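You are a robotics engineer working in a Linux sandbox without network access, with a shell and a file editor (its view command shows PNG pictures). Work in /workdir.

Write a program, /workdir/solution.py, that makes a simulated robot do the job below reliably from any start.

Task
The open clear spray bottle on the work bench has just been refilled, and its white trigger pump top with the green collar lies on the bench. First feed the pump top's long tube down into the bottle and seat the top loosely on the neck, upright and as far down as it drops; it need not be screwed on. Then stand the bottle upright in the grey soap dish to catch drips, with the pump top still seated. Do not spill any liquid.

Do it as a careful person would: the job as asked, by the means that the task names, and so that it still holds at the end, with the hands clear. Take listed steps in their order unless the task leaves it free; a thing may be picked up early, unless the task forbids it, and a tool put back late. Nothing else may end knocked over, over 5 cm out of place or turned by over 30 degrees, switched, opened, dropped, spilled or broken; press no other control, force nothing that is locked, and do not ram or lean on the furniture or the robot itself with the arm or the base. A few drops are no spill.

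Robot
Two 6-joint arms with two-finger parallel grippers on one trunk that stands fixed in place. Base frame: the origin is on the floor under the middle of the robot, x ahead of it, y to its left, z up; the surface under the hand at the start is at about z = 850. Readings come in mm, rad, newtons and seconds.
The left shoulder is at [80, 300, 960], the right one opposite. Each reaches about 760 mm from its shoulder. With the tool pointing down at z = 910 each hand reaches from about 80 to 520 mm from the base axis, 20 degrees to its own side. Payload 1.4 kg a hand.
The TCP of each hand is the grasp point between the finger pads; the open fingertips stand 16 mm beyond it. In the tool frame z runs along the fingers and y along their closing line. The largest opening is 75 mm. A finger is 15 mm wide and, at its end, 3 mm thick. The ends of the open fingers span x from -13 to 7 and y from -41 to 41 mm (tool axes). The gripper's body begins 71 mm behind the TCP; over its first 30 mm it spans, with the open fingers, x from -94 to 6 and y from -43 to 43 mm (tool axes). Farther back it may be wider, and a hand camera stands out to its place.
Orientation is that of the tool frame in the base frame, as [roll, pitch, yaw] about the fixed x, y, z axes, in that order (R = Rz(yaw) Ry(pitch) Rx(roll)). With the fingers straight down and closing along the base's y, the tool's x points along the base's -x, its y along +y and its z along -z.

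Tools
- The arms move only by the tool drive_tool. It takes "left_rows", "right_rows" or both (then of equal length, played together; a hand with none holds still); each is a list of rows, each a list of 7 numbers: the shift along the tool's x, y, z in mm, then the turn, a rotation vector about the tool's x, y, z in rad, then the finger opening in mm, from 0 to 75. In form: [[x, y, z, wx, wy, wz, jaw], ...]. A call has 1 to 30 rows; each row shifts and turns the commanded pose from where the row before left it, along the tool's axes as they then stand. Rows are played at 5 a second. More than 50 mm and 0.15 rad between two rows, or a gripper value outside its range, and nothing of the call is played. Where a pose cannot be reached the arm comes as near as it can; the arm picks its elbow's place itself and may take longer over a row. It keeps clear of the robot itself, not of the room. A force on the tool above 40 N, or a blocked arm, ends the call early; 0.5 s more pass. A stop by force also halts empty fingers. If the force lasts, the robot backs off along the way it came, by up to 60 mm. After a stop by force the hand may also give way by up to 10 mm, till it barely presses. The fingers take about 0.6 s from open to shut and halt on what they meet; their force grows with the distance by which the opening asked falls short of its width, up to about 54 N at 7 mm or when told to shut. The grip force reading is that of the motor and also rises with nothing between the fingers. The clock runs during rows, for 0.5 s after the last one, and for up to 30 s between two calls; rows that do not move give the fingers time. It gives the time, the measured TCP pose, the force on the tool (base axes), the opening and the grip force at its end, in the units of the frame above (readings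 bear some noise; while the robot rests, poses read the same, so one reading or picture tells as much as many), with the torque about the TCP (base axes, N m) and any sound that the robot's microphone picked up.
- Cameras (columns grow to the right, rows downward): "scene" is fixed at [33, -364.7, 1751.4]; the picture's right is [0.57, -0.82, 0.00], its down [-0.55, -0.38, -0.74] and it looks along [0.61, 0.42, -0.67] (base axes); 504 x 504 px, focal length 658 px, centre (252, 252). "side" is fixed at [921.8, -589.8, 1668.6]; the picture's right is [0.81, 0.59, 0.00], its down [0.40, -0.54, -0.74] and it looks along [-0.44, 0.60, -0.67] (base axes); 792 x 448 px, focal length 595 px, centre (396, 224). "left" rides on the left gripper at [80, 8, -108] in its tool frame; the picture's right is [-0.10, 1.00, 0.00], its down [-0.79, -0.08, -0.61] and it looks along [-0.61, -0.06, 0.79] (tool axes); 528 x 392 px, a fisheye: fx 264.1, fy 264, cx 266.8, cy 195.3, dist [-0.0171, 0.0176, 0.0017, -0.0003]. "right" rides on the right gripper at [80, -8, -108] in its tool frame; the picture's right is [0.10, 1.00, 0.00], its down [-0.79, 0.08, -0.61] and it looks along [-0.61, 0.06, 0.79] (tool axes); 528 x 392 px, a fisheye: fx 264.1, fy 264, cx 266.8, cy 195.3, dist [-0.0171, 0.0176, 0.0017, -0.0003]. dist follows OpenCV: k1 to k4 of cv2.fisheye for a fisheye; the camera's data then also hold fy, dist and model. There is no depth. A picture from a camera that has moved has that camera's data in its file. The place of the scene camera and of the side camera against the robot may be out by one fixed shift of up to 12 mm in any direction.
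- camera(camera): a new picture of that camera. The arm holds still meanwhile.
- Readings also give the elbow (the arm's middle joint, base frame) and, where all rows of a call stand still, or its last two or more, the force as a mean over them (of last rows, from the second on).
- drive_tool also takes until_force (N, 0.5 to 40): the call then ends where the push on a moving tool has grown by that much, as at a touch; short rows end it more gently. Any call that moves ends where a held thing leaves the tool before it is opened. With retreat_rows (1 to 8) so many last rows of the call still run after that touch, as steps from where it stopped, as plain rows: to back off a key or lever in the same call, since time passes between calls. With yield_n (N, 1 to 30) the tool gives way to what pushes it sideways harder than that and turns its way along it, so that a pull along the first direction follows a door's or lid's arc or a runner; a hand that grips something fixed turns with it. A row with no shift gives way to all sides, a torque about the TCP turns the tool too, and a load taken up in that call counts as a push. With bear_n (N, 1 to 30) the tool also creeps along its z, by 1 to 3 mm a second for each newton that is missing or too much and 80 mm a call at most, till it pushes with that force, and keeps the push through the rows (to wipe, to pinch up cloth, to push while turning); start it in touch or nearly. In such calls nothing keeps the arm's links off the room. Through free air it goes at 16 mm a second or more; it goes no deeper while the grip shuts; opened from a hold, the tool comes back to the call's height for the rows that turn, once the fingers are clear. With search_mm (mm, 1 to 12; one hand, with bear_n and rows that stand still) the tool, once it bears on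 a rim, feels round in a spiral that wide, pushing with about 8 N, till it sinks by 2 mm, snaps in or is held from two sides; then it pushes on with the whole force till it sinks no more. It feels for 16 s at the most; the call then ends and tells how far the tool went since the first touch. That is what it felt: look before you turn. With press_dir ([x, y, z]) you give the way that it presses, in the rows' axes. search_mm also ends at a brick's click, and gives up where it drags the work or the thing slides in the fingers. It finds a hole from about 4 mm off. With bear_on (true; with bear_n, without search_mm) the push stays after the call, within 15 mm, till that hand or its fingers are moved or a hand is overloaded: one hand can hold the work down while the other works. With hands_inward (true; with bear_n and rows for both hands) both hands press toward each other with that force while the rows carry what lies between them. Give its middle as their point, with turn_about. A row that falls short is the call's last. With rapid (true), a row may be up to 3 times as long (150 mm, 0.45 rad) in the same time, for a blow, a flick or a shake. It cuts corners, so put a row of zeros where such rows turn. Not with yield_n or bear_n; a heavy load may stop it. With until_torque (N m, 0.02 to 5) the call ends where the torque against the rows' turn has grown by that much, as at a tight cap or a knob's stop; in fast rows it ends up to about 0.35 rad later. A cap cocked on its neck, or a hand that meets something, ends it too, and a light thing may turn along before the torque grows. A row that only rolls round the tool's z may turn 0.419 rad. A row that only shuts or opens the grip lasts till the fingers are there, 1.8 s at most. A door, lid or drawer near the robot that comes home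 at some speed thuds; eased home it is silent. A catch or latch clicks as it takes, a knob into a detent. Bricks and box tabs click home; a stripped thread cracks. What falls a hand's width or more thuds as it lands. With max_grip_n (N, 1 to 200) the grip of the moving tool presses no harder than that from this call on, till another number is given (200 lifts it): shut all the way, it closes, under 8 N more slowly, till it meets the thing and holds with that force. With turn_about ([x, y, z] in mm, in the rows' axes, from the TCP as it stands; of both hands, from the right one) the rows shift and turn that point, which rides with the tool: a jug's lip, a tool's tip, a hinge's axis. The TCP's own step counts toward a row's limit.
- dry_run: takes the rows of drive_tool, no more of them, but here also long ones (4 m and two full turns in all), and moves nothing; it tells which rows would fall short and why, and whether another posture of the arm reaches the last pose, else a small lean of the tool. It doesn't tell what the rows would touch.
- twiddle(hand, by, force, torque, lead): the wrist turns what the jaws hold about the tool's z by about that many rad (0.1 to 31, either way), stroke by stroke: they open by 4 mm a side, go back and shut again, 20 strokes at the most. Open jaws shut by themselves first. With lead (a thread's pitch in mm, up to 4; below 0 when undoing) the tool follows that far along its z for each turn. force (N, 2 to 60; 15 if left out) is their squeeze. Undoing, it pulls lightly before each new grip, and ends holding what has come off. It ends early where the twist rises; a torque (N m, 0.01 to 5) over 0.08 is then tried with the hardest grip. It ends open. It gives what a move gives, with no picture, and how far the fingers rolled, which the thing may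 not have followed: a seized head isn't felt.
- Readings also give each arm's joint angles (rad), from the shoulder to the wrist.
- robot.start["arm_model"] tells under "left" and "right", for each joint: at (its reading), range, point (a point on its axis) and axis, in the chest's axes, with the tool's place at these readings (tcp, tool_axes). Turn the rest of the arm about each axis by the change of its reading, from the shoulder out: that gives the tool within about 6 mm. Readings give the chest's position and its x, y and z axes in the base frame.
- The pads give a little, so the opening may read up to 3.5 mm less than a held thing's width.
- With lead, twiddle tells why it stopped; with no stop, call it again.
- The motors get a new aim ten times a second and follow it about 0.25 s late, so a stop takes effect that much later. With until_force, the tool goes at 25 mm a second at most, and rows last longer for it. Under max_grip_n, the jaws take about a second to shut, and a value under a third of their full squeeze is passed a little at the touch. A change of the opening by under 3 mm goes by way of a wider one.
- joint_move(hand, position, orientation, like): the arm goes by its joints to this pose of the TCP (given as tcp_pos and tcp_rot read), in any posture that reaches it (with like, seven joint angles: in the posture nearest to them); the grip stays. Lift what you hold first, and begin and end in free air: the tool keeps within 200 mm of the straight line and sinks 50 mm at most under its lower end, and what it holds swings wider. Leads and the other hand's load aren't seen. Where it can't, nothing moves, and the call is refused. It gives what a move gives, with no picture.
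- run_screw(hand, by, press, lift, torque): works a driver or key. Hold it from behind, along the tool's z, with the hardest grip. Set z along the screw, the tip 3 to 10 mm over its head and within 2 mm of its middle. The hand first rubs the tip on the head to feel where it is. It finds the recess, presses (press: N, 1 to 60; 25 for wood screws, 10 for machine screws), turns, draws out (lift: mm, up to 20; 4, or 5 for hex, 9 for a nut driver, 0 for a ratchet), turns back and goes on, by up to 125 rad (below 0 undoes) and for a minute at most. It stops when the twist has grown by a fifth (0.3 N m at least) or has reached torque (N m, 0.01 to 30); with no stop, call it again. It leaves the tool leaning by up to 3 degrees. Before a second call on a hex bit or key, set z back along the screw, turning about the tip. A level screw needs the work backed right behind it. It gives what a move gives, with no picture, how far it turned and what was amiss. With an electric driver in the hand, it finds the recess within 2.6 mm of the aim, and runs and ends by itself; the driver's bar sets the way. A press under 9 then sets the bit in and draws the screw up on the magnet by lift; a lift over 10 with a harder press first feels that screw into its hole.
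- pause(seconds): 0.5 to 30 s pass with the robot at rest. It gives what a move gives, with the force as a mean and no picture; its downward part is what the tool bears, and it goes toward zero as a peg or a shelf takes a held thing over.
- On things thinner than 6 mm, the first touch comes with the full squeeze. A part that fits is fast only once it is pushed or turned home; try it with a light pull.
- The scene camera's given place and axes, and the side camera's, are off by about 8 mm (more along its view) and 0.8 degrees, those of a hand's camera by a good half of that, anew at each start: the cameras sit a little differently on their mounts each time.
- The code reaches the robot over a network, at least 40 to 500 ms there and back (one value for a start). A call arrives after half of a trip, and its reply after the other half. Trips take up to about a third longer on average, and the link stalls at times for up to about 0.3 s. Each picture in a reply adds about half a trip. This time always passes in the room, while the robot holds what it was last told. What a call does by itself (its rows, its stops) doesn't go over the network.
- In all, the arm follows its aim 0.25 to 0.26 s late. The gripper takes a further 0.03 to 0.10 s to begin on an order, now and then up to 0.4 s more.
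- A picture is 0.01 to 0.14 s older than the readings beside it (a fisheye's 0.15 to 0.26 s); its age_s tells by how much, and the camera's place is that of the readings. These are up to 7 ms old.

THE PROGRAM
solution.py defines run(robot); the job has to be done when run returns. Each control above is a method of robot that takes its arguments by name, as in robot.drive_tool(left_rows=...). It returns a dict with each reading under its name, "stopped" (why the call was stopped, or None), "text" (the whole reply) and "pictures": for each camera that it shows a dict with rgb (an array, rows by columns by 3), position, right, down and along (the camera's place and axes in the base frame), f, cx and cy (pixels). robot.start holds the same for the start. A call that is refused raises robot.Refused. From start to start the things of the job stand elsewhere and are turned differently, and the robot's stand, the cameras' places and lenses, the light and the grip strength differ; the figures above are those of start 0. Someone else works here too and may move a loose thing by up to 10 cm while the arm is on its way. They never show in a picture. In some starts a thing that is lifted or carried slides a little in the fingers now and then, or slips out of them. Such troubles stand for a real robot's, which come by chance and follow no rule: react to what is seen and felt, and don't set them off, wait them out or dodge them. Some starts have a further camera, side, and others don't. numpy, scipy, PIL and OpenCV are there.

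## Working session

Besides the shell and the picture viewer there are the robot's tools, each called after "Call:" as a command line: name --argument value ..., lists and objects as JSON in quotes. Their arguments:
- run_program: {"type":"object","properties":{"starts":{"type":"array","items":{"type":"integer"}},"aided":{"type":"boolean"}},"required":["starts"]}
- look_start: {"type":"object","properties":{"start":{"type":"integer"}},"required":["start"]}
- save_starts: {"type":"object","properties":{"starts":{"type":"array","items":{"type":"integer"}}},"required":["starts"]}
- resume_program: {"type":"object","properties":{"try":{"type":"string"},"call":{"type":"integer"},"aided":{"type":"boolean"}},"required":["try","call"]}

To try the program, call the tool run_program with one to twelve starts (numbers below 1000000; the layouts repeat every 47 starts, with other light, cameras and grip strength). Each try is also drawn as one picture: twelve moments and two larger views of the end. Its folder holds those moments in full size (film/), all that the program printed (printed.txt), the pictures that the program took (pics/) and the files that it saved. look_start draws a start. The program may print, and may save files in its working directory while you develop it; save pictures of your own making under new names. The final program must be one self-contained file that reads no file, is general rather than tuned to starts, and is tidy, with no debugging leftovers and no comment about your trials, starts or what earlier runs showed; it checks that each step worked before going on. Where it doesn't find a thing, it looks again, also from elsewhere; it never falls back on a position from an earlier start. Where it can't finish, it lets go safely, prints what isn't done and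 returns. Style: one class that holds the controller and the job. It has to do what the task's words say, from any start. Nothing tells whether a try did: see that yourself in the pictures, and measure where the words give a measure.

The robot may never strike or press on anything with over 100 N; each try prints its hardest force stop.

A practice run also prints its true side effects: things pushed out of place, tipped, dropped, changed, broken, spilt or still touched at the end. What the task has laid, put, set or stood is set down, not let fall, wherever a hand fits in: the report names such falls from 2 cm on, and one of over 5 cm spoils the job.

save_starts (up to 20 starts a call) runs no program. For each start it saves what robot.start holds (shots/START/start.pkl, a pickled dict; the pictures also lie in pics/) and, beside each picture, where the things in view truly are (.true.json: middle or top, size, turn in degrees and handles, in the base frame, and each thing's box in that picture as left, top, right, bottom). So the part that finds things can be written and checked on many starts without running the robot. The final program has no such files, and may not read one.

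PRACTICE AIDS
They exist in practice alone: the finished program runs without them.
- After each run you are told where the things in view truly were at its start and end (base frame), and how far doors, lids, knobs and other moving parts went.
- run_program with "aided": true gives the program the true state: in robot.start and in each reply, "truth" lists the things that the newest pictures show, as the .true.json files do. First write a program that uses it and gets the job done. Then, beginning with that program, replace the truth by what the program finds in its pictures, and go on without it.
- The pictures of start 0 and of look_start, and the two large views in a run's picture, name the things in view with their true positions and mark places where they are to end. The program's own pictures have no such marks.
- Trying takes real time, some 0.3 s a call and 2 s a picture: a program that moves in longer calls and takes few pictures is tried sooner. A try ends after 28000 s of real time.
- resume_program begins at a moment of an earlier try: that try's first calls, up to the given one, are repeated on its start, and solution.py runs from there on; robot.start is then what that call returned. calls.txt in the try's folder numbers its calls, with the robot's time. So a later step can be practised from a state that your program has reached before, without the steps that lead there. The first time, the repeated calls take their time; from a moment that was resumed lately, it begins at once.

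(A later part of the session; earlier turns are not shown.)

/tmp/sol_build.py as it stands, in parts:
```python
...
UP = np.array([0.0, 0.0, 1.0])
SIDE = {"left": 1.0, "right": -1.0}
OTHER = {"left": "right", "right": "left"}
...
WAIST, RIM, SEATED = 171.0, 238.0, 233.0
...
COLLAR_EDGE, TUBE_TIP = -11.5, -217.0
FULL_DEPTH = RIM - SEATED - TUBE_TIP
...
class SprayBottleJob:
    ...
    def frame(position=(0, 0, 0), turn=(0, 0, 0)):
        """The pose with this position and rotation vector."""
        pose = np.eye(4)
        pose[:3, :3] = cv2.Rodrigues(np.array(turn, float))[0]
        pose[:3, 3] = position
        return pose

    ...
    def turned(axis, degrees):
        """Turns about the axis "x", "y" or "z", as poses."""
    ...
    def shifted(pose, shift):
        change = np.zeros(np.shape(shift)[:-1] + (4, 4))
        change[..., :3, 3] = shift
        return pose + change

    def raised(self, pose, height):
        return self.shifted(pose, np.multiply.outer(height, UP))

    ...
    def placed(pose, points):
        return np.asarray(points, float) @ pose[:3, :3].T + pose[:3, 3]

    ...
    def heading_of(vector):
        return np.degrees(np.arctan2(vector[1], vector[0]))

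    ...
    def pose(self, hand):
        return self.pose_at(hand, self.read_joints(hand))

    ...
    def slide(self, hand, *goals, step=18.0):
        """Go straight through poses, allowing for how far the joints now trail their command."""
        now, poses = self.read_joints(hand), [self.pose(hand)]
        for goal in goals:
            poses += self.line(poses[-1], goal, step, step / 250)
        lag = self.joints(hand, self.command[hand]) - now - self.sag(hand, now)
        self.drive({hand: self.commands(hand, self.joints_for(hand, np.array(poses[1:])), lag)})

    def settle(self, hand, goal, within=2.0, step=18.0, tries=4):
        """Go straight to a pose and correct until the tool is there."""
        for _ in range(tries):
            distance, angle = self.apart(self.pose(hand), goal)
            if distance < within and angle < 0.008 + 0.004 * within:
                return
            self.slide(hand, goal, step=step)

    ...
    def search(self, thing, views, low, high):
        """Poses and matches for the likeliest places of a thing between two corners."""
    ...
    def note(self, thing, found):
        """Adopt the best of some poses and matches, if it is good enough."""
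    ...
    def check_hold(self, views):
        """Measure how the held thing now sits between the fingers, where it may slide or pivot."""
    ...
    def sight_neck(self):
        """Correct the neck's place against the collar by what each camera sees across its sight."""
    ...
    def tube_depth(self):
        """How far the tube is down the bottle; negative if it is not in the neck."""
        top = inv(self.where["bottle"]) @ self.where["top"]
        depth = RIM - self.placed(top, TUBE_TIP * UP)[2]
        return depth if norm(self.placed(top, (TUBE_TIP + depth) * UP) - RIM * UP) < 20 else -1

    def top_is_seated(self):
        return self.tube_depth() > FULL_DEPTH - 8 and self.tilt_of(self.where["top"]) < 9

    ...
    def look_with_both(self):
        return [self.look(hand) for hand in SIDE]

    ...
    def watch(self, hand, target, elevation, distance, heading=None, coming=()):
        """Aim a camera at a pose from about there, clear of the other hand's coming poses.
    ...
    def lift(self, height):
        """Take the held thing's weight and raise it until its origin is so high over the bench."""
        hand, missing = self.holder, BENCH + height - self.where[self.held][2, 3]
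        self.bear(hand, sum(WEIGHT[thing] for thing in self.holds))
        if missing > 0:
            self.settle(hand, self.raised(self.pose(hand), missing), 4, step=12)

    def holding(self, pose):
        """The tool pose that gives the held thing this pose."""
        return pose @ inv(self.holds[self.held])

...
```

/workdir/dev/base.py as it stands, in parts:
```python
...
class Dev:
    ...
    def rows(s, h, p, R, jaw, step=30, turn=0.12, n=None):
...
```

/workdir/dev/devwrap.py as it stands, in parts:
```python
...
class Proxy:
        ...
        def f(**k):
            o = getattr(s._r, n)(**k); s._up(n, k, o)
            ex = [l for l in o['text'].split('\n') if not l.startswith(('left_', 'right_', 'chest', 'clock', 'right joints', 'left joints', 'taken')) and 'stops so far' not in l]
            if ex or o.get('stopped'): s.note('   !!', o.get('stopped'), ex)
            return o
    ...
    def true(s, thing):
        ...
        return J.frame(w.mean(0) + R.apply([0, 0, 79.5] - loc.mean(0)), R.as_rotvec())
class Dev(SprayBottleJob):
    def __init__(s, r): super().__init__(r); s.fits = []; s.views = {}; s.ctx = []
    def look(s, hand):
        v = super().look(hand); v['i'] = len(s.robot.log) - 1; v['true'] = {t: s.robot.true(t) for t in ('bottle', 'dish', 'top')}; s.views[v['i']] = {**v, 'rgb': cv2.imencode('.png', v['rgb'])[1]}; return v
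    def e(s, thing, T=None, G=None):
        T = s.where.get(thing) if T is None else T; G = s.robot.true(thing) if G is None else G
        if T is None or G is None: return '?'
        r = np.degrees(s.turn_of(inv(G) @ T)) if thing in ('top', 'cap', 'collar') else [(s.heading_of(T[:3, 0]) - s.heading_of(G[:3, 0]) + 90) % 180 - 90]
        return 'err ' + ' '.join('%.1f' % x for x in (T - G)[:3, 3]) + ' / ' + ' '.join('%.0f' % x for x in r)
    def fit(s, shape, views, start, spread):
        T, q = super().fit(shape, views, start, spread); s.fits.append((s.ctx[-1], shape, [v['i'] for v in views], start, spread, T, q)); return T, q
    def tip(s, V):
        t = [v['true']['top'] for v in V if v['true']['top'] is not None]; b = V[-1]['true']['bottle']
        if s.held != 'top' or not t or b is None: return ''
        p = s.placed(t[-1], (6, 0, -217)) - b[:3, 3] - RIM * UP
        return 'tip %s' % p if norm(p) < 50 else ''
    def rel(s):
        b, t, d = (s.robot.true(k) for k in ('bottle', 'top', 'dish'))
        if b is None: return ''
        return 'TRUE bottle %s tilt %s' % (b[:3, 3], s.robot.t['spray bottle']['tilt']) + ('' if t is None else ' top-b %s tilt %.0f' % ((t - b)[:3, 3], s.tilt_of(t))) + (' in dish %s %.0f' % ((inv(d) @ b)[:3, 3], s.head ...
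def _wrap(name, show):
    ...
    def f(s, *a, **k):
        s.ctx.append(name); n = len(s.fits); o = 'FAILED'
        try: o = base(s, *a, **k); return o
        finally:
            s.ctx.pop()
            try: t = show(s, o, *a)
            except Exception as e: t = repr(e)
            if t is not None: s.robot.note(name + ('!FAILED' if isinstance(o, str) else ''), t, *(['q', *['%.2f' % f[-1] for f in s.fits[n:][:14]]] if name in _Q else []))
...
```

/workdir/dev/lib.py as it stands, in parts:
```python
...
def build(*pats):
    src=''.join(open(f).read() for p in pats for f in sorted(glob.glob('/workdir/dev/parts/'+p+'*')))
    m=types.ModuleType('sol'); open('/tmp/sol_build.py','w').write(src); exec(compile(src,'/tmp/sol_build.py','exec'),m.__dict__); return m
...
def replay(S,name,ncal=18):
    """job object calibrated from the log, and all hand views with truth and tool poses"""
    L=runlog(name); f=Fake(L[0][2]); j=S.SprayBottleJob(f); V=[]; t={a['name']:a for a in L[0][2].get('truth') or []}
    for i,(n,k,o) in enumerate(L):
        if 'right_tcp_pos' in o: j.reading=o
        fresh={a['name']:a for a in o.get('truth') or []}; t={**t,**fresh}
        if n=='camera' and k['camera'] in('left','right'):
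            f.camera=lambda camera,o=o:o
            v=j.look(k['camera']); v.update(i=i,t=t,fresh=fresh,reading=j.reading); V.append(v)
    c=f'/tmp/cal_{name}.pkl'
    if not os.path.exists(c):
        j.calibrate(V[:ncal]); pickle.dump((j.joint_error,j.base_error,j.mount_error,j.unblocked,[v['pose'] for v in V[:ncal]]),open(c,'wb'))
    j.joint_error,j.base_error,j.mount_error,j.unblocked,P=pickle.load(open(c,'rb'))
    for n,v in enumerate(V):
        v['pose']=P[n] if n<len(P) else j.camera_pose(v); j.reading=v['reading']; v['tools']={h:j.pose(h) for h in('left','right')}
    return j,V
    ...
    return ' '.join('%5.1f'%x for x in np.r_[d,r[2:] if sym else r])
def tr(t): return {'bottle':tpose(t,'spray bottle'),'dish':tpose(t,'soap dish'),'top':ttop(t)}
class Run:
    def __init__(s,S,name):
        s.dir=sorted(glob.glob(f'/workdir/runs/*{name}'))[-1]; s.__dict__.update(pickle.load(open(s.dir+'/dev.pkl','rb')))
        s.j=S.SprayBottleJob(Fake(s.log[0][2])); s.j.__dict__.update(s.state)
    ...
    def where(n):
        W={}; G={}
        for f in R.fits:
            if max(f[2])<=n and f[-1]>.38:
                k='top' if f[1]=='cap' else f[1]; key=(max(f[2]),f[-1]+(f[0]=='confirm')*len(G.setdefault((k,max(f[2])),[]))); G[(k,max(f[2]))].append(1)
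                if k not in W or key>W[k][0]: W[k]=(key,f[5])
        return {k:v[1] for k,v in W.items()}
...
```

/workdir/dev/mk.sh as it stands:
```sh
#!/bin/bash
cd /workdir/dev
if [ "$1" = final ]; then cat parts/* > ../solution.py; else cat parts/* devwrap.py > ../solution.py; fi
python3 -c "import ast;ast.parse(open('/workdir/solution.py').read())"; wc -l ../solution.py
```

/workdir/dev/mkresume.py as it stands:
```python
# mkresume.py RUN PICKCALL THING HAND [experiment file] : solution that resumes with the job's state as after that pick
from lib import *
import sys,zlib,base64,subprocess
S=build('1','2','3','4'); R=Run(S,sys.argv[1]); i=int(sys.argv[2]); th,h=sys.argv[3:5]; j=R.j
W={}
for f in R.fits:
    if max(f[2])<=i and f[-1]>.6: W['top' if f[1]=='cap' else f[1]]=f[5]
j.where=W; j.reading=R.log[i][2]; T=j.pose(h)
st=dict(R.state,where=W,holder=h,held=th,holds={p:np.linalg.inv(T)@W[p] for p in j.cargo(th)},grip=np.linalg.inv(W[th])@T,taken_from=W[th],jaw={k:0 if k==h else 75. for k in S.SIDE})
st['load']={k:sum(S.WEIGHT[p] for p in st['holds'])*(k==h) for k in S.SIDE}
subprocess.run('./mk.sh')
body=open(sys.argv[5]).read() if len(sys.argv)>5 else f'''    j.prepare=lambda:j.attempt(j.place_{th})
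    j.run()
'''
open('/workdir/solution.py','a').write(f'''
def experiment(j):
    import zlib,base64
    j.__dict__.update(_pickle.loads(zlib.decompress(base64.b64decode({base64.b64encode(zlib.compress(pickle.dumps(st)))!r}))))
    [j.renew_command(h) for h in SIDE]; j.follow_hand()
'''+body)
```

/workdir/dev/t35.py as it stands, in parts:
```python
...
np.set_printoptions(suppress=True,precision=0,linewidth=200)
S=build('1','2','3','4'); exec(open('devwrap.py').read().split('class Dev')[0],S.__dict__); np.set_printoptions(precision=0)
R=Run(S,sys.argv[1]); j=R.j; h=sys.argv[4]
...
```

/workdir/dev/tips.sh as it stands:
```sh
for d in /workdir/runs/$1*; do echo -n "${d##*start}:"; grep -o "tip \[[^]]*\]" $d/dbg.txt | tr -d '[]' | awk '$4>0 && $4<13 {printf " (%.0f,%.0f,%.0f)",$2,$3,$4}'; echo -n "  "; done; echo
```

```bash
cd /workdir/dev; cat > t43.py <<'EOF'
# all seat_collar tries: true collar-edge place against the rim, in the low side's axes
from lib import *
import sys,re
from numpy.linalg import inv,norm
S=build('1','2','3','4'); J=S.SprayBottleJob
src=open('devwrap.py').read(); ns=dict(S.__dict__); exec(src[:src.index('class Dev')],ns)
out=[]
for d in sorted(sum((glob.glob(f'/workdir/runs/{p}*') for p in sys.argv[1:]),[])):
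    if not os.path.exists(d+'/dev.pkl'): continue
    R=Run(S,d.split('/')[-1]); j=R.j; P=ns['Proxy'].__new__(ns['Proxy']); P.t={}; TT=[]
    for n,k,o in R.log:
        P.fresh=o['truth']; P.t.update(P.fresh); TT.append((P.true('bottle'),P.true('top'),P.t.get('spray bottle',{}).get('tilt')))
    for m in re.finditer(r'^(\d+) seat_collar ([\d.]+)',open(d+'/dbg.txt').read(),re.M):
        i=int(m[1]); ok=float(m[2])>214; h=[k for k in R.log[i][1] if 'rows' in k][0][:-5]
        def tool(n):
            j.reading=[o for _,_,o in R.log[:n+1] if 'right_tcp_pos' in o][-1]; return j.pose(h),np.array(j.reading[h+'_force'])
        T0,F0=tool(i-3); rows=np.array(R.log[i-1][1][h+'_rows']); B=TT[i-3][0]
        if B is None: continue
        u=B[:3,0]*np.sign(-(T0[:3,:3]@rows[:,:3].sum(0))@B[:3,0]); A=np.array([u,np.cross([0,0,1],u),[0,0,1]])
        s='%s %3d %s ang%4.0f'%(d.split('_start')[1].ljust(4),i,'ok ' if ok else 'BAD',(j.heading_of(u)-j.heading_of(T0[:3,2])+180)%360-180)
        for n in (i-3,i-2,i-1):
            b,t,tl=TT[n]; T,F=tool(n)
            if t is None and n==i-3: t=TT[n-1][1]
            if t is None: s+=' |        ?         '; continue
            e=A@(j.placed(t,(0,0,-11.5))-B[:3,3]-[0,0,238]); z=np.degrees(A@t[:3,2])
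            s+=' |%5.1f%5.1f%5.1f t%3.0f%3.0f'%(*e,z[0],z[1])
            if n>i-3: s+=' F%3.0f'%(F-F0)[2]
        s+=' bt%s'%tl; out.append(s)
print('\n'.join(out))
EOF
python3 t43.py 034 035
```

```text
1015 151 BAD ang  55 |  4.3 -0.2  9.1 t 10 -1 |  4.5 -0.0 -1.0 t 11 -1 F  2 |  1.2  0.7 -0.8 t 10  1 F  2 bt1
1015 169 ok  ang-123 |  3.8  0.5  6.9 t  3  1 |  5.3 -1.2  4.0 t  4 -0 F  6 | -1.9  2.3 -8.0 t  4  0 F  3 bt0
1077 125 ok  ang -15 |  4.5  0.6  9.8 t  6 -0 |  5.7 -0.5 -1.0 t  5 -0 F  4 | -2.5 -2.5-11.0 t  6  0 F  2 bt1
1108 267 ok  ang  93 |  4.8 -1.1 12.8 t  7  1 |  3.6 -0.7  1.8 t  7  1 F  4 | -3.4 -0.9 -2.8 t  7  1 F  3 bt1
1137 118 ok  ang -43 |  3.5  0.7  7.4 t  6  0 |  3.9  0.9 -1.3 t  6 -0 F  2 | -3.6 -1.6 -1.3 t  5 -1 F  2 bt1
1245 100 ok  ang  34 |  3.7  0.9  7.5 t  8  1 |  3.4  1.3 -0.2 t  7  2 F  3 | -2.3  4.1 -0.4 t  6  2 F  4 bt1
1302 142 ok  ang -21 |  3.7  0.2 12.2 t  6  1 |  3.1 -0.4 -1.0 t  6  1 F  0 | -6.1 -2.7-10.5 t  7  2 F -2 bt1
1351 156 ok  ang  58 |  1.9  0.4  5.8 t  7 -0 |  2.9 -1.1 -1.3 t  7  1 F  3 |  0.5 -0.1 -1.0 t  7  1 F  4 bt0
1403 107 ok  ang -45 |  2.6  0.1  6.0 t  5 -1 |  3.2 -0.4 -1.1 t  5 -1 F  1 | -1.6 -2.7 -0.7 t  4 -2 F  2 bt1
1416 165 ok  ang  58 |  5.2  0.6  6.5 t  6  3 |  5.4  0.7 -0.0 t  5  3 F  4 |  2.9  0.9 -0.4 t  5  4 F  4 bt0
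1476 168 ok  ang  66 |  4.1 -1.2  6.5 t  8  1 |  5.4 -2.3 -1.3 t  7  2 F  2 | -0.8 -0.4 -5.2 t  7  1 F -0 bt0
952  182 ok  ang  57 |  3.5  0.7  7.7 t  7 -0 |  3.7 -2.5 -0.9 t  7  0 F  4 | -4.7 -1.0-11.1 t  7 -0 F  2 bt1
1186 171 ok  ang  -8 |  3.6  0.3  5.8 t  7  2 |  3.1  0.2 -2.1 t  6  2 F  4 | -5.9 -1.1 -1.6 t  6  2 F  4 bt2
2001 243 ok  ang  92 |  2.1 -0.8 11.7 t  4  4 |  2.5  1.1 -1.1 t  4  4 F  1 | -3.8  0.2 -5.3 t  4  4 F -1 bt1
2033 174 ok  ang  62 |        ?          |        ?          |        ?          bt1
2077 106 BAD ang -36 |  4.4  0.8  9.6 t  6 -0 |  5.3 -0.0 -0.8 t  6 -0 F  3 | -1.1 -2.0 -0.1 t  5 -1 F  3 bt1
2077 118 BAD ang 144 |  4.3 -0.8  6.4 t  8  0 |  4.8 -0.6  4.4 t  9  1 F  4 | -3.0 -4.4  0.1 t  8  1 F  0 bt1
2077 140 ok  ang -36 |  4.6  1.1  9.6 t  6 -0 |  4.4  1.0  1.6 t  6 -0 F  3 | -1.1  0.9-10.1 t  6  0 F  2 bt0
2124 105 ok  ang -39 |  3.3 -0.1  6.9 t  7  1 |  4.2  0.3 -1.1 t  7  1 F  3 | -2.5 -2.1-11.4 t  7  1 F  1 bt1
2172  99 ok  ang -60 |  2.4  1.0  8.7 t  6 -1 |  3.3  1.7 -1.0 t  6 -1 F  5 | -0.6  0.8 -4.0 t  6 -2 F  3 bt0
2228 164 ok  ang  65 |  5.2 -0.2  8.8 t  7  1 |  4.5  0.5 -1.3 t  7  1 F  0 | -1.3  0.1 -7.4 t  7  2 F -1 bt0
2287 180 ok  ang -48 |  1.9  1.0  7.7 t  8  3 |  2.2 -1.2  0.7 t  8  2 F  4 | -1.7 -2.3 -5.2 t  8  2 F  2 bt1
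2336 118 ok  ang -34 |  5.5  0.4  7.7 t  6 -0 |  5.5  0.6 -0.4 t  6 -0 F -0 | -3.2  1.5 -9.8 t  6  0 F -1 bt1
2385 148 ok  ang  39 |  4.3  1.1  7.0 t  8  0 |  4.6  1.4 -1.1 t  7  1 F  3 | -0.6  2.7 -0.4 t  6  1 F  4 bt1
2437 113 BAD ang -41 |  4.5 -0.4  7.9 t  4 -2 |  4.4  0.0 -0.1 t  4 -3 F  3 | -1.0 -2.0  0.3 t  3 -3 F  3 bt1
2437 131 BAD ang 136 |  5.0 -1.8  5.6 t 10  1 |  6.2 -0.6  0.4 t 10  1 F  4 |  1.3 -4.5 -0.3 t 10  2 F  2 bt0
2437 149 BAD ang -38 |  4.8  0.6  8.8 t  4 -1 |  5.1  0.8 -0.7 t  4 -2 F  4 | -2.0 -2.7  0.0 t  4 -2 F  3 bt1
2437 166 BAD ang 140 |  4.0 -0.9  8.8 t  9 -0 |  5.7 -1.7 -0.8 t 10 -0 F  2 |  0.5 -5.9 -0.4 t 10  1 F  1 bt0
2437 189 BAD ang -32 |  4.5 -1.0  7.9 t  5 -1 |  4.8 -1.0 -0.7 t  4 -2 F  2 | -2.1 -2.6  0.1 t  3 -3 F  2 bt1
2437 206 BAD ang 146 |  4.4 -1.7  9.5 t  9 -1 |  4.4 -1.7 -0.8 t  9 -1 F  2 | -1.3 -5.4 -0.3 t  9 -1 F  1 bt1
2437 263 BAD ang -30 |  6.7 -0.1  7.2 t  6 -1 |  7.9  0.1 -0.3 t  5 -1 F  2 | -1.1 -0.5  0.1 t  4 -2 F  2 bt2
2437 280 BAD ang 149 |  2.7 -1.9  7.8 t  8  0 |  3.9 -1.7  5.6 t  9  1 F  2 | -2.8 -5.4  0.4 t  9  1 F  1 bt1
2437 296 ok  ang -27 |  5.6 -0.0  8.5 t  6 -1 |  5.5  0.6 -0.6 t  5 -1 F  3 | -2.1 -1.5 -0.7 t  4 -2 F  4 bt1
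952  173 ok  ang  55 |  2.0  0.7  7.3 t  6  2 |  3.0 -0.4 -1.2 t  6  3 F  6 | -5.5  1.6-10.1 t  6  2 F  3 bt1
```

```bash
cd /workdir/dev; cat > /tmp/exp_seat.py <<'EOF'
    s=j; hand=s.holder; heading=s.heading_of(s.where['top'][:3,0])
    s.check_hold(s.look_with_both())
    along = heading + (s.heading_of(s.where["bottle"][:3, 0]) - heading + 90) % 180 - 90
    def seat(low_side,var):
        def tool_at(aside, height, tilt):
            edge = (s.turned("z", low_side) @ s.frame((aside, 0, height)) @ s.turned("y", tilt) @ s.turned("z", heading - low_side))
            rim = s.placed(s.where["bottle"], RIM * UP)
            return s.holding(s.shifted(edge, rim) @ s.frame(-COLLAR_EDGE * UP))
        for _ in range(3):
            s.settle(hand, tool_at(4, 9, 7), 1.5, step=6)
            if norm(s.sight_neck()) < 1.2: break
        if var=='old':
            s.slide(hand, tool_at(4, -3, 7), step=3)
            s.slide(hand, tool_at(-6, -6, 7), step=1.5)
        else:
            for h in (2,-0.5,-3,-5.5):
                s.slide(hand, tool_at(4, h+2.5, 7), tool_at(4, h, 7), step=3); a=s.rel()
                s.slide(hand, tool_at(-5, h, 7), step=2); s.robot.note('  z',h,a[28:],'->',s.rel()[28:])
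        s.slide(hand, tool_at(-1, -12, 2), tool_at(0, -22, 0), step=3)
        print(var,'%.0f'%(low_side-along),'ok' if s.top_is_seated() else 'BAD',end='; '); s.robot.note('RESULT',var,low_side-along,s.top_is_seated(),s.rel())
        s.lift(RIM - COLLAR_EDGE + 10)
    for k in range(3):
        for var in ('zig','old'):
            for low in (along,along+180): seat(low,var)
EOF
python3 - <<'EOF'
s=open('/workdir/dev/mkresume.py').read()
s=s.replace("f[-1]>.6:","f[-1]>float(os.environ.get('Q',.6)):")
open('/workdir/dev/mkresume.py','w').write(s)
EOF
python3 mkresume.py 035_start2437 98 top right /tmp/exp_seat.py; sed -n 95,101p ../runs/035_start2437/calls.txt | cut -c1-100
```

```text
95 119.7 s drive_tool
96 121.6 s drive_tool
97 121.7 s camera
98 121.9 s camera
99 124.3 s drive_tool
100 125.8 s drive_tool
101 126.8 s drive_toolTraceback (most recent call last):
  File "/workdir/dev/mkresume.py", line 8, in <module>
    j.where=W; j.reading=R.log[i][2]; T=j.pose(h)
                                        ~~~~~~^^^
  File "/tmp/sol_build.py", line 279, in pose
    return self.pose_at(hand, self.read_joints(hand))
                              ~~~~~~~~~~~~~~~~^^^^^^
  File "/tmp/sol_build.py", line 276, in read_joints
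    return self.joints(hand, self.read_pose(hand))
                             ~~~~~~~~~~~~~~^^^^^^
  File "/tmp/sol_build.py", line 272, in read_pose
    turn = Rotation.from_euler("xyz", self.reading[hand + "_tcp_rot"]).as_rotvec()
                                      ~~~~~~~~~~~~^^^^^^^^^^^^^^^^^^^
KeyError: 'right_tcp_rot'
```

```bash
cd /workdir/dev; sed -i "s/j.reading=R.log\[i\]\[2\]/j.reading=[o for _,_,o in R.log[:i+1] if 'right_tcp_pos' in o][-1]/" mkresume.py; python3 mkresume.py 035_start2437 98 top right /tmp/exp_seat.py
```

```text
1570 ../solution.py
```

Call:
resume_program --try "035_start2437" --call 96 --aided true

```text
start 2437: the program ran to its end; ended at 525 s after 269 calls; force stops 0; side effects: spray bench/cap is still touched; spray bench trigger is still touched; picture: runs/036_start2437/film.png
truly, at the start (base frame, mm): spray head middle [549.0, -100.0, 883.0], turned -91.0 degrees; spray bottle middle [690.0, -29.0, 969.0], turned 158.0 degrees; soap dish middle [625.0, 111.0, 862.0], turned -76.0 degrees; spray nozzle middle [548.0, -227.0, 859.0], turned to 90.0 degrees (shut 0.0, open 90.0); trigger middle [548.0, -193.0, 868.0], turned to -0.0 degrees (shut 0.0, open 19.0); left bench drawer middle [571.0, 307.0, 712.0], slid to 0.0 (shut 0.0, open 340.0); middle bench drawer middle [571.0, -220.0, 712.0], slid to 0.0 (shut 0.0, open 340.0); scouring sponge middle [700.0, 350.0, 865.0]; measuring jug middle [790.0, -415.0, 922.0], turned -120.0 degrees
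truly, at the end (base frame, mm): spray head middle [693.0, -5.0, 1018.0], turned 0.0 degrees; spray bottle middle [693.0, -7.0, 984.0], turned 178.0 degrees; soap dish middle [625.0, 111.0, 862.0], turned -76.0 degrees; trigger middle [725.0, 0.0, 1107.0], turned to -0.0 degrees (shut 0.0, open 19.0); spray nozzle middle [739.0, 2.0, 1139.0], turned to 90.0 degrees (shut 0.0, open 90.0); funnel middle [900.0, 70.0, 912.0], turned -90.0 degrees; vial cap middle [920.0, -150.0, 904.0], turned -90.0 degrees; oil vial middle [920.0, -150.0, 879.0], turned -90.0 degrees; scouring sponge middle [700.0, 350.0, 865.0]; bar of soap middle [860.0, 310.0, 865.0], turned -75.0 degrees; plastic tumbler middle [970.0, -275.0, 896.0], turned -90.0 degrees
truly, parts that move: spray nozzle turns from 0 (shut) to 90 (open) degrees: 90 at the start, 90 to 90 on the way, 90 at the end; trigger turns from 0 (shut) to 19 (open) degrees: -0 at the start, -0 to -0 on the way, -0 at the end; left bench drawer slides from 0 (shut) to 340 (open) mm: 0 at the start, 0 to 0 on the way, 0 at the end; middle bench drawer slides from 0 (shut) to 340 (open) mm: 0 at the start, 0 to 0 on the way, 0 at the end
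zig 0 BAD; zig 180 BAD; old 0 BAD; old 180 BAD; zig 0 ok; zig 180 BAD; old 0 BAD; old 180 BAD; zig 0 ok; zig 180 ok; old 0 ok; old 180 ok;
```

```bash
cd /workdir/dev; grep -v "settle" ../runs/036_start2437/dbg.txt | sed 's/  */ /g; s/TRUE bottle//; s/top-b//g' | cut -c1-150 | head -64
```

```text
4 check_hold [ 2.5 1. -12.9] [ 2.1 11. -11.7] err 1.3 -1.7 0.1 / -1 4 7 q 0.59
9 sight_neck [0.4 3.3 0. ] est [ 5.8 -4.7 258.3]  [690. -29. 850.] tilt 0  [ 4.6 -4.7 257.3] tilt 4
12 sight_neck [-0.6 1.9 0. ] est [ 5.6 -4.5 258.1]  [690. -29. 850.] tilt 0  [ 4.4 -4.3 257.5] tilt 4
16 sight_neck [-0.1 0.6 0. ] est [ 6.2 -2. 259.3]  [690. -29. 850.] tilt 0  [ 5.2 -2. 258.7] tilt 4
18 z 2 tilt 0  [ 4.6 -0. 251.3] tilt 4 -> tilt 0  [ 0. -0.4 240.7] tilt 4
20 z -0.5 tilt 0  [ 0.8 1.7 259.7] tilt 4 -> tilt 0  [ -0.8 1.5 250.4] tilt 4
22 z -3 tilt 0  [ 2.1 2. 250.3] tilt 4 -> tilt 0  [ -0.8 0.5 250.4] tilt 4
24 z -5.5 tilt 0  [ 2.5 2. 250.5] tilt 4 -> tilt 0  [ -1.2 0.3 250.2] tilt 4
25 RESULT zig 0.0 False  [690. -29. 850.] tilt 0  [ -2.9 -0.5 248.1] tilt 7
28 lift 259.5 err 0.3 -0.5 0.7 / -0 4 7
33 sight_neck [0.4 0.1 0. ] est [ -5.6 2. 258.6]  [691. -29. 850.] tilt 0  [ -7.2 1.9 258.4] tilt 11
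35 z 2 tilt 0  [ -7. 3.8 255.4] tilt 10 -> tilt 0  [ -4. 6. 251.2] tilt 10
37 z -0.5 tilt 0  [ -9. 2.7 248.2] tilt 10 -> tilt 0  [ -5.4 3.9 254.5] tilt 10
39 z -3 tilt 0  [ -8.1 1.6 247.6] tilt 10 -> tilt 0  [ -5.4 3.6 250.8] tilt 10
41 z -5.5 tilt 0  [ -9.2 1.6 247.4] tilt 11 -> tilt 0  [ -6. 2.6 248.9] tilt 10
42 RESULT zig 180.0 False  [695. -30. 850.] tilt 0  [ -4.9 2.6 249.3] tilt 6
45 lift 259.5 err 1.9 -2.4 0.5 / 0 3 7
51 sight_neck [ 4.6 -2.7 0. ] est [ 0.7 1.2 259.6]  [695. -29. 850.] tilt 0  [ -1.3 1. 259.9] tilt 4
56 sight_neck [ 0.8 -0.1 0. ] est [ 5.4 -1.9 259.3]  [695. -29. 850.] tilt 0  [ 4.2 -2. 259.2] tilt 4
59 RESULT old 0.0 False  [694. -29. 850.] tilt 0  [ -2.5 -1.8 248.7] tilt 6
62 lift 259.5 err 1.1 -0.4 -0.2 / 1 3 7
67 sight_neck [-0.6 2.6 0. ] est [ -4.5 -0. 259. ]  [695. -30. 850.] tilt 0  [ -5.7 0.4 260. ] tilt 10
70 sight_neck [-0.3 0. 0. ] est [ -3.9 1.4 258.3]  [695. -30. 850.] tilt 0  [ -5.7 2. 259. ] tilt 10
73 RESULT old 180.0 False  [701. -31. 850.] tilt 1  [ -6.9 4.1 249.6] tilt 6
76 lift 259.5 err 1.9 -2.4 0.3 / 1 3 7
81 sight_neck [ 6. -1.8 0. ] est [ -0.7 -0.1 259.7]  [702. -30. 850.] tilt 0  [ -3.6 0.1 259.8] tilt 4
87 sight_neck [1.4 0.4 0. ] est [ 4.2 -2. 256.8]  [702. -30. 850.] tilt 0  [ 2.9 -1.3 257.4] tilt 4
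91 sight_neck [ 0.3 -1.6 0. ] est [ 5.4 0.7 258.9]  [702. -30. 850.] tilt 0  [ 4.4 0.1 258.8] tilt 4
93 z 2 tilt 0  [ 4.4 -0.3 250.4] tilt 4 -> tilt 0  [ 0.4 -1.3 246.8] tilt 4
95 z -0.5 tilt 0  [ 3.1 -0. 258.8] tilt 3 -> tilt 0  [ 0.6 -0.6 237.5] tilt 5
97 z -3 tilt 0  [ 2.4 0. 258.4] tilt 3 -> tilt 0  [ 0.1 -0.6 237.4] tilt 5
99 z -5.5 tilt 0  [ 2.1 -0. 256.5] tilt 3 -> tilt 0  [ 1.1 -0.6 234.4] tilt 5
100 RESULT zig 0.0 True  [701. -31. 850.] tilt 0  [ -0.5 -1.8 237.4] tilt 3
103 lift 259.5 err 0.7 0.0 -0.2 / 1 3 7
108 sight_neck [0.3 2.3 0. ] est [ -4.7 0.5 257. ]  [702. -30. 850.] tilt 0  [ -5.7 0.6 258.2] tilt 10
112 sight_neck [0.4 1.3 0. ] est [ -4.6 1.1 258.8]  [702. -30. 850.] tilt 0  [ -5. 2.2 259.9] tilt 10
114 sight_neck [ 0.3 -0. 0. ] est [ -4.8 1.2 258.8]  [702. -30. 850.] tilt 0  [ -5. 2.2 259.9] tilt 10
116 z 2 tilt 0  [ -5.6 5.2 256.7] tilt 10 -> tilt 0  [ -4.7 8.1 254.2] tilt 10
118 z -0.5 tilt 0  [ -8. 5.7 248.9] tilt 10 -> tilt 0  [ -5.6 5.7 258.4] tilt 10
120 z -3 tilt 0  [ -8.3 2.9 247.5] tilt 11 -> tilt 0  [ -5.6 5.7 252.7] tilt 10
122 z -5.5 tilt 0  [ -8.2 3.5 247.4] tilt 11 -> tilt 0  [ -6.1 6.4 251.6] tilt 11
123 RESULT zig 180.0 False  [709. -31. 850.] tilt 0  [ -6.9 4. 249.3] tilt 6
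126 lift 259.5 err 1.7 -1.3 0.1 / 2 3 7
131 sight_neck [ 6. -4.5 0. ] est [ -0.1 2.1 258.2]  [709. -31. 850.] tilt 0  [ -1.8 2.4 259. ] tilt 4
135 sight_neck [1.2 0.3 0. ] est [ 5. -2.2 259.6]  [709. -31. 850.] tilt 0  [ 4.2 -1.7 260.4] tilt 4
138 sight_neck [-0.9 -0.4 0. ] est [ 7.2 -1.2 257.6]  [709. -31. 850.] tilt 0  [ 5.8 -0.9 258.3] tilt 4
141 RESULT old 0.0 False  [709. -31. 850.] tilt 0  [ -1.9 -0.6 248.7] tilt 5
144 lift 259.5 err 1.4 0.3 -0.3 / 2 3 7
150 sight_neck [0.5 1.9 0. ] est [ -5.6 0.6 260. ]  [709. -31. 850.] tilt 0  [ -6.4 0.3 260.6] tilt 10
154 sight_neck [0.4 1.3 0. ] est [ -5.1 1.1 259.3]  [709. -31. 850.] tilt 0  [ -5. 2. 260.4] tilt 10
157 sight_neck [-0.1 0.2 0. ] est [ -4. 1.4 258.2]  [709. -31. 850.] tilt 0  [ -4.7 2.3 259.2] tilt 10
160 RESULT old 180.0 False  [716. -33. 850.] tilt 0  [ -7.1 4.9 249. ] tilt 6
164 lift 259.5 err 2.0 -0.7 -0.7 / 2 3 7
169 sight_neck [ 6. -4.7 0. ] est [ -0.2 3. 258.3]  [716. -32. 850.] tilt 0  [ -2.6 2.8 259.4] tilt 4
172 sight_neck [0.8 0.6 0. ] est [ 4.5 -1.8 258.8]  [716. -32. 850.] tilt 0  [ 3.2 -1.4 259.9] tilt 4
174 z 2 tilt 0  [ 4.5 -0.9 254.8] tilt 4 -> tilt 0  [ -0.1 -2. 247.4] tilt 4
176 z -0.5 tilt 0  [ 3.3 -1.1 258.6] tilt 3 -> tilt 0  [ 0.4 -0.9 246.4] tilt 4
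178 z -3 tilt 0  [ 3.4 0.4 258.7] tilt 3 -> tilt 0  [ -0.1 -0.5 235.7] tilt 5
180 z -5.5 tilt 0  [ 2.8 0.1 253. ] tilt 4 -> tilt 0  [ 0.1 -1.6 248.3] tilt 3
181 RESULT zig 0.0 True  [715. -35. 849.] tilt 2  [ -1.8 2.3 234.9] tilt 2
186 lift 259.5 err 1.7 -0.0 -0.6 / 2 1 7
192 sight_neck [ 0.3 -1.5 0. ] est [ -2.7 4.3 241.7]  [723. -41. 853.] tilt 8  [-10.6 11. 237.9] tilt 8
198 sight_neck [-4.8 6. 0. ] est [ 2.6 -2.3 240.8]  [722. -41. 852.] tilt 8  [ -9.6 11. 237.9] tilt 8
204 sight_neck [-4.9 6. 0. ] est [ 2.2 -2.5 241.2]  [718. -37. 852.] tilt 8  [-10. 11. 238.3] tilt 8
```

```bash
cd /workdir/runs; python3 - <<'EOF'
import glob,re
for d in sorted(glob.glob('02[45]_*')+glob.glob('03[45]_*')):
    L=open(d+'/dbg.txt').read().split('\n'); H=[]
    for l in L:
        if ' pick top' in l: H=[]
        if ' check_hold' in l: H.append(l)
        if 'sight_neck' in l: break
    o=[]
    for l in H[:1]+H[-4:]:
        m=re.search(r'\] \[(.*?)\] (?:err.*?/ (\S+) (\S+) (\S+)|\?).*q (.*)',l)
        if m: o.append('%5.1f(%s,%s)%.2f'%(float(m[1].split()[1]),m[3] or '?',m[4] or '?',max(map(float,m[5].split()))))
    print(d[9:].ljust(5),*[x.ljust(18) for x in o],[round(float(x)) for x in re.findall(r'seat_collar ([\d.]+)','\n'.join(L))])
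EOF
```

```text
25     -0.3(1,-7)0.70     -1.4(?,?)0.56      -1.8(-0,-7)0.58    -0.4(1,-8)0.63     -0.4(1,-8)0.61    [221]
26      1.0(0,-6)0.75      4.3(0,-1)0.55      4.6(0,1)0.55       4.5(0,0)0.62       8.3(0,-5)0.61    [222]
28     -0.3(0,-10)0.74     3.0(?,?)0.64       3.1(0,-13)0.61     1.9(-1,-13)0.59    3.2(1,-13)0.64   [220]
29     -1.0(-0,-2)0.76    -0.3(?,?)0.63       0.2(1,-5)0.63      0.4(1,-5)0.63      0.8(1,-5)0.62    [220]
31     45.7(-0,-1)0.52     9.2(1,-4)0.60      9.3(1,-4)0.65      9.6(1,-3)0.58     11.4(3,-3)0.64    [220]
32     16.9(-2,4)0.60     16.1(0,-2)0.66     16.4(0,-1)0.61     16.4(0,-0)0.59     17.0(1,0)0.56     [209, 225]
33     -0.9(0,-4)0.75     -1.1(0,-1)0.64     -1.0(0,-2)0.65     -1.3(-0,-2)0.66     0.3(2,-1)0.67    [205, 219]
34    -16.3(?,?)0.74     -16.7(?,?)0.71     -16.3(?,?)0.69     -16.0(1,2)0.70     -15.7(1,3)0.61     [221]
35     -8.2(1,-1)0.76     -8.4(0,-0)0.59     -7.9(1,-0)0.65     -7.1(2,2)0.66      -7.4(1,0)0.61     [221]
36     -0.2(?,?)0.66      -2.2(0,9)0.64      -1.4(1,9)0.68      -0.9(1,9)0.64      -0.8(1,8)0.63     [220]
37      9.0(0,-6)0.77      8.6(0,-2)0.64      8.9(0,-3)0.62      9.4(1,-4)0.59     10.2(2,-4)0.62    [219]
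38     -0.9(0,-7)0.75     -0.8(-0,-8)0.64    -0.5(0,-5)0.65     -0.1(1,-6)0.63      0.4(1,-8)0.61    [220]
12      4.5(-0,1)0.76      9.1(0,-4)0.65     10.9(1,-3)0.61     11.2(1,-6)0.55     10.9(0,-4)0.62    [224]
26      0.2(-0,-4)0.77     4.2(-0,-3)0.56     4.9(0,-3)0.57      4.9(0,-3)0.64      5.3(1,-2)0.64    [222]
28     45.2(-0,2)0.52     45.2(-0,2)0.52    []
31      0.4(-0,-4)0.77     7.4(0,-8)0.62      7.6(0,-8)0.62      8.2(1,-8)0.56      9.3(2,-8)0.65    [222]
32     -8.7(0,-4)0.75     -6.5(-0,-10)0.61   -6.6(-0,-10)0.62   -5.4(1,-10)0.60    -6.4(-0,-10)0.63  [221]
36     -8.4(-0,-5)0.75    -7.6(?,?)0.65      -6.9(1,-5)0.71     -6.5(1,-5)0.66     -6.8(1,-6)0.61    [220]
39     -8.7(?,?)0.73      -6.1(?,?)0.65      -5.1(1,-0)0.68     -5.3(1,-1)0.68     -4.7(2,-0)0.63    [220]
40      6.7(-1,-7)0.75     8.6(1,6)0.65       8.7(1,5)0.62       8.9(1,6)0.63       9.9(2,5)0.59     [219]
42     -0.5(-0,-3)0.75     6.0(0,-3)0.65      6.2(0,-3)0.68      6.3(0,-3)0.64      6.4(0,-3)0.64    [220]
43     -0.5(-0,-2)0.75     3.3(1,-8)0.57      3.4(1,-8)0.61      3.0(0,-9)0.61      1.9(-1,-11)0.65  [220]
46     -8.4(?,?)0.75      -7.3(?,?)0.70      -6.7(1,-12)0.69    -6.0(2,-13)0.62    -6.1(2,-12)0.65   [221]
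69      0.5(-1,-2)0.74     1.2(0,-2)0.54      0.6(-0,2)0.51      1.3(1,2)0.55       2.3(1,3)0.58     [202, 203, 218]
1015    0.2(1,-7)0.75     10.3(?,?)0.58      10.5(?,?)0.58      11.3(1,-8)0.52     10.8(1,-8)0.65    [207, 221]
1077   34.1(-0,-1)0.57     7.8(?,?)0.70       8.3(1,3)0.69       8.5(1,3)0.64       9.0(1,3)0.65     [222]
1108    4.2(-0,6)0.64      1.8(-0,-2)0.72     1.9(0,-2)0.68      2.2(-0,-1)0.63     2.4(-0,-1)0.65   [226]
1137    0.1(1,-6)0.78     -0.8(0,-4)0.71     -0.6(0,-5)0.68     -0.4(1,-5)0.67     -0.4(1,-5)0.67    [221]
1186   59.0(-2,-2)0.48   []
1245    1.4(0,-1)0.76      1.1(0,-5)0.64      1.2(1,-5)0.68      1.3(0,-5)0.61      1.3(1,-5)0.63    [222]
1302   -0.4(0,2)0.73       9.3(?,?)0.54       9.2(?,?)0.49       5.2(?,?)0.55       7.8(1,-1)0.64    [221]
1351   -8.2(?,?)0.73      -9.3(?,?)0.62      -8.5(1,-16)0.68    -8.7(0,-15)0.69    -9.2(-0,-15)0.67  [220]
1403    6.0(-1,-0)0.76     7.6(1,1)0.62       7.8(1,1)0.63       7.9(1,0)0.65       9.0(2,1)0.59     [220]
1416   42.6(-1,-4)0.49    -6.9(?,?)0.62      -6.5(?,?)0.62      -4.4(2,-15)0.61    -3.0(4,-16)0.61   [221]
1476  -16.8(-0,-4)0.73   -16.3(?,?)0.65     -15.5(1,-0)0.65    -16.4(0,1)0.64     -16.2(0,0)0.62     [220]
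952   -15.9(-0,-0)0.69   -15.9(-0,5)0.63    -16.2(-1,7)0.60    -15.4(0,2)0.64     -15.8(-0,4)0.60    [221]
1186    0.2(0,-3)0.77      7.4(?,?)0.68       8.3(0,-5)0.68      4.6(-3,-5)0.62     6.0(-0,-6)0.64   [220]
2001    4.8(-0,7)0.62      3.8(0,2)0.65       3.2(-0,2)0.61      9.9(-0,14)0.57    10.0(3,3)0.60     [224]
2033  -16.2(0,-8)0.68    -15.3(1,-3)0.62    -15.4(0,-2)0.63    -15.4(1,-1)0.65    -15.5(1,-3)0.66    [221]
2077   -0.8(0,-1)0.78     -1.3(0,1)0.63      -1.1(0,0)0.63      -0.9(0,-0)0.65     -0.4(1,1)0.64     [204, 204, 221]
2124   -0.6(1,-8)0.76      5.1(?,?)0.63       5.1(?,?)0.63       5.3(0,-12)0.64     4.9(-0,-13)0.60  [221]
2172   -8.1(?,?)0.74      -8.0(?,?)0.67      -7.5(0,0)0.67      -7.0(1,1)0.69      -6.4(1,2)0.63     [223]
2228   -1.7(0,-6)0.72     -2.2(-0,-4)0.66    -1.6(0,6)0.68      -1.7(1,10)0.63     -1.0(2,8)0.63     [221]
2287   52.8(-2,-2)0.48     5.1(?,?)0.59       5.5(0,-22)0.59     2.5(-3,-20)0.54    2.4(-3,-21)0.63  [222]
2336   -0.8(-0,1)0.75     -0.3(0,-0)0.65     -0.0(0,-0)0.65      0.4(1,-1)0.65      0.9(1,-0)0.66    [223]
2385   -8.3(?,?)0.76      -3.9(0,-6)0.61     -3.6(1,-5)0.62     -3.9(1,-5)0.68     -4.6(-0,-5)0.62   [221]
2437    5.7(-1,-2)0.75     7.2(?,?)0.57       7.3(1,7)0.58       7.4(1,7)0.59       9.9(3,7)0.61     [206, 205, 207, 206, 207, 206, 206, 206, 222]
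952   -16.3(-1,1)0.70    -15.6(0,-0)0.62    -14.6(1,-1)0.61    -14.3(1,-1)0.64    -13.6(2,-1)0.64    [221]
```

```bash
cd /workdir/dev; cat > /tmp/exp_seat.py <<'EOF'
    s=j; hand=s.holder; heading=s.heading_of(s.where['top'][:3,0]); watcher=OTHER[hand]
    s.watch(watcher, s.raised(s.where["bottle"], RIM), -12, 220, s.heading_of(s.pose(hand)[:3, 2]) - 80 * SIDE[watcher], [s.raised(s.pose(hand), s.tube_depth() - FULL_DEPTH)])
    along = heading + (s.heading_of(s.where["bottle"][:3, 0]) - heading + 90) % 180 - 90
    def seat(low_side,var):
        def tool_at(aside, height, tilt, across=0):
            edge = (s.turned("z", low_side) @ s.frame((aside, across, height)) @ s.turned("y", tilt) @ s.turned("z", heading - low_side))
            rim = s.placed(s.where["bottle"], RIM * UP)
            return s.holding(s.shifted(edge, rim) @ s.frame(-COLLAR_EDGE * UP))
        t=7 if var=='old' else 6.5+2*np.cos(np.radians(low_side-heading))
        for _ in range(3):
            s.settle(hand, tool_at(4, 9, t), 1.5, step=6)
            if norm(s.sight_neck()) < 1.2: break
        s.slide(hand, tool_at(4, -3, t), step=3)
        s.slide(hand, tool_at(-6, -6, t), step=1.5); d=[s.tube_depth()]
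        if var=='cross' and s.tube_depth()<211:
            for a in (6,-6):
                s.slide(hand, tool_at(-3, -8, t,a), step=2); d.append(s.tube_depth())
                if d[-1]>211: break
        s.slide(hand, tool_at(-1, -12, 2), tool_at(0, -22, 0), step=3); d.append(s.tube_depth())
        if not s.top_is_seated():
            for k in range(2):
                s.slide(hand, *[tool_at(6*np.cos(a), -8, 0, 7*np.sin(a)) for a in np.arange(8)*np.pi/4*(1-2*k)], tool_at(0,-20,0), step=4); d.append(s.tube_depth())
                if s.top_is_seated(): break
        print(var,'%.0f'%(low_side-along),*['%.0f'%x for x in d],'b%s'%s.robot.t['spray bottle']['tilt'],end='; '); s.robot.note('RESULT',var,low_side-along,s.top_is_seated(),s.rel())
        if s.top_is_seated():
            s.where['bottle']=s.shifted(s.where['bottle'],np.r_[(s.robot.true('bottle')-s.where['bottle'])[:2,3]+(1.5,-1),0]*0)
            s.settle(hand,tool_at(0,-12,0),1.5,step=4)
        s.lift(RIM - COLLAR_EDGE + 10)
        if s.robot.t['spray bottle']['tilt']>3: raise SystemExit
    try:
      for k in range(4):
        for var in ('asym','cross'):
            for low in (along,along+180): seat(low,var)
    except SystemExit: print('jam')
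EOF
python3 mkresume.py 035_start2437 98 top right /tmp/exp_seat.py
```

```text
1570 ../solution.py
```

Call:
resume_program --try "035_start2437" --call 96 --aided true

```text
start 2437: the program ran to its end; ended at 338 s after 150 calls; force stops 0; side effects: spray bench/cap is still touched; spray bench trigger is still touched; picture: runs/037_start2437/film.png
truly, at the start (base frame, mm): spray head middle [549.0, -100.0, 883.0], turned -91.0 degrees; spray bottle middle [690.0, -29.0, 969.0], turned 158.0 degrees; soap dish middle [625.0, 111.0, 862.0], turned -76.0 degrees; spray nozzle middle [548.0, -227.0, 859.0], turned to 90.0 degrees (shut 0.0, open 90.0); trigger middle [548.0, -193.0, 868.0], turned to -0.0 degrees (shut 0.0, open 19.0); left bench drawer middle [571.0, 307.0, 712.0], slid to 0.0 (shut 0.0, open 340.0); middle bench drawer middle [571.0, -220.0, 712.0], slid to 0.0 (shut 0.0, open 340.0); scouring sponge middle [700.0, 350.0, 865.0]; measuring jug middle [790.0, -415.0, 922.0], turned -120.0 degrees
truly, at the end (base frame, mm): spray head middle [656.0, -44.0, 1018.0], turned 1.0 degrees; spray bottle middle [654.0, -47.0, 984.0], turned 158.0 degrees; soap dish middle [625.0, 111.0, 862.0], turned -76.0 degrees; trigger middle [692.0, -38.0, 1106.0], turned to -0.0 degrees (shut 0.0, open 19.0); spray nozzle middle [708.0, -36.0, 1137.0], turned to 90.0 degrees (shut 0.0, open 90.0); funnel middle [900.0, 70.0, 912.0], turned -90.0 degrees; vial cap middle [920.0, -150.0, 904.0], turned -90.0 degrees; oil vial middle [920.0, -150.0, 879.0], turned -90.0 degrees; scouring sponge middle [700.0, 350.0, 865.0]; bar of soap middle [860.0, 310.0, 865.0], turned -75.0 degrees; measuring jug middle [790.0, -415.0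, 922.0], turned -120.0 degrees; plastic tumbler middle [970.0, -275.0, 896.0], turned -90.0 degrees; middle bench drawer middle [571.0, -220.0, 712.0], slid to 0.0 (shut 0.0, open 340.0)
truly, parts that move: spray nozzle turns from 0 (shut) to 90 (open) degrees: 90 at the start, 90 to 90 on the way, 90 at the end; trigger turns from 0 (shut) to 19 (open) degrees: -0 at the start, -0 to -0 on the way, -0 at the end; left bench drawer slides from 0 (shut) to 340 (open) mm: 0 at the start, 0 to 0 on the way, 0 at the end; middle bench drawer slides from 0 (shut) to 340 (open) mm: 0 at the start, 0 to 0 on the way, 0 at the end
asym 0 214 222 b1; asym 180 219 221 b2; cross 0 216 221 b2; cross 180 219 220 b3; asym 0 216 222 b1; jam
```

```bash
cd /workdir/dev; cat > /tmp/exp_seat.py <<'EOF'
    s=j; hand=s.holder; heading=s.heading_of(s.where['top'][:3,0]); watcher=OTHER[hand]
    s.watch(watcher, s.raised(s.where["bottle"], RIM), -12, 220, s.heading_of(s.pose(hand)[:3, 2]) - 80 * SIDE[watcher], [s.raised(s.pose(hand), s.tube_depth() - FULL_DEPTH)])
    along = heading + (s.heading_of(s.where["bottle"][:3, 0]) - heading + 90) % 180 - 90
    def seat(low_side,off):
        def tool_at(aside, height, tilt, across=0):
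            edge = (s.turned("z", low_side) @ s.frame((aside, across+off, height)) @ s.turned("y", tilt) @ s.turned("z", heading - low_side))
            rim = s.placed(s.where["bottle"], RIM * UP)
            return s.holding(s.shifted(edge, rim) @ s.frame(-COLLAR_EDGE * UP))
        t=6.5+2*np.cos(np.radians(low_side-heading))
        for _ in range(3):
            s.settle(hand, tool_at(4, 9, t), 1.5, step=6)
            if norm(s.sight_neck()) < 1.2: break
        stages=[([tool_at(4, -3, t)],3),([tool_at(-6, -6, t)],1.5),([tool_at(-3, -7, t,6)],2),([tool_at(-3, -7, t,-6)],2),([tool_at(-1, -12, 2), tool_at(0, -22, 0)],3)]
        for n,(g,st) in enumerate(stages):
            s.slide(hand,*g,step=st); s.robot.note('stage',n,'%.1f'%s.tube_depth(),s.rel())
            if s.tube_depth()>211: break
        else: n='BAD'
        print('%.0f'%(low_side-along),off,'->',n,'b%s'%s.robot.t['spray bottle']['tilt'],end='; ')
        s.settle(hand,tool_at(1,9,t/2),3,step=5)
        if s.robot.t['spray bottle']['tilt']>4: raise SystemExit
    try:
        for off in (0,2,-2,3.5,-3.5,0,2,-2):
            for low in (along,along+180): seat(low,off)
    except SystemExit: print('jam')
EOF
grep -B1 -m1 sight_neck ../runs/035_start2077/dbg.txt | cut -c1-60; grep check_hold ../runs/035_start2077/dbg.txt | cut -c1-20 | head -8 | tr '\n' ' '
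```

```text
95 check_hold [ -3.5   0.7 -10.1] [ 0.4 -0.4 -7. ] err 4.7 -
99 sight_neck [ 3.7 -0.2  0. ] est [  2.7  -2.5 257.2] TRUE 
65 check_hold [ -0.2 71 check_hold [ -2.3 77 check_hold [ -2.  80 check_hold [ -2.2 87 check_hold [ -2.8 91 check_hold [ -2.9 95 check_hold [ -3.5 124 check_hold [ -3. 
```

```bash
cd /workdir/dev; python3 mkresume.py 035_start2077 95 top right /tmp/exp_seat.py
```

```text
1570 ../solution.py
```

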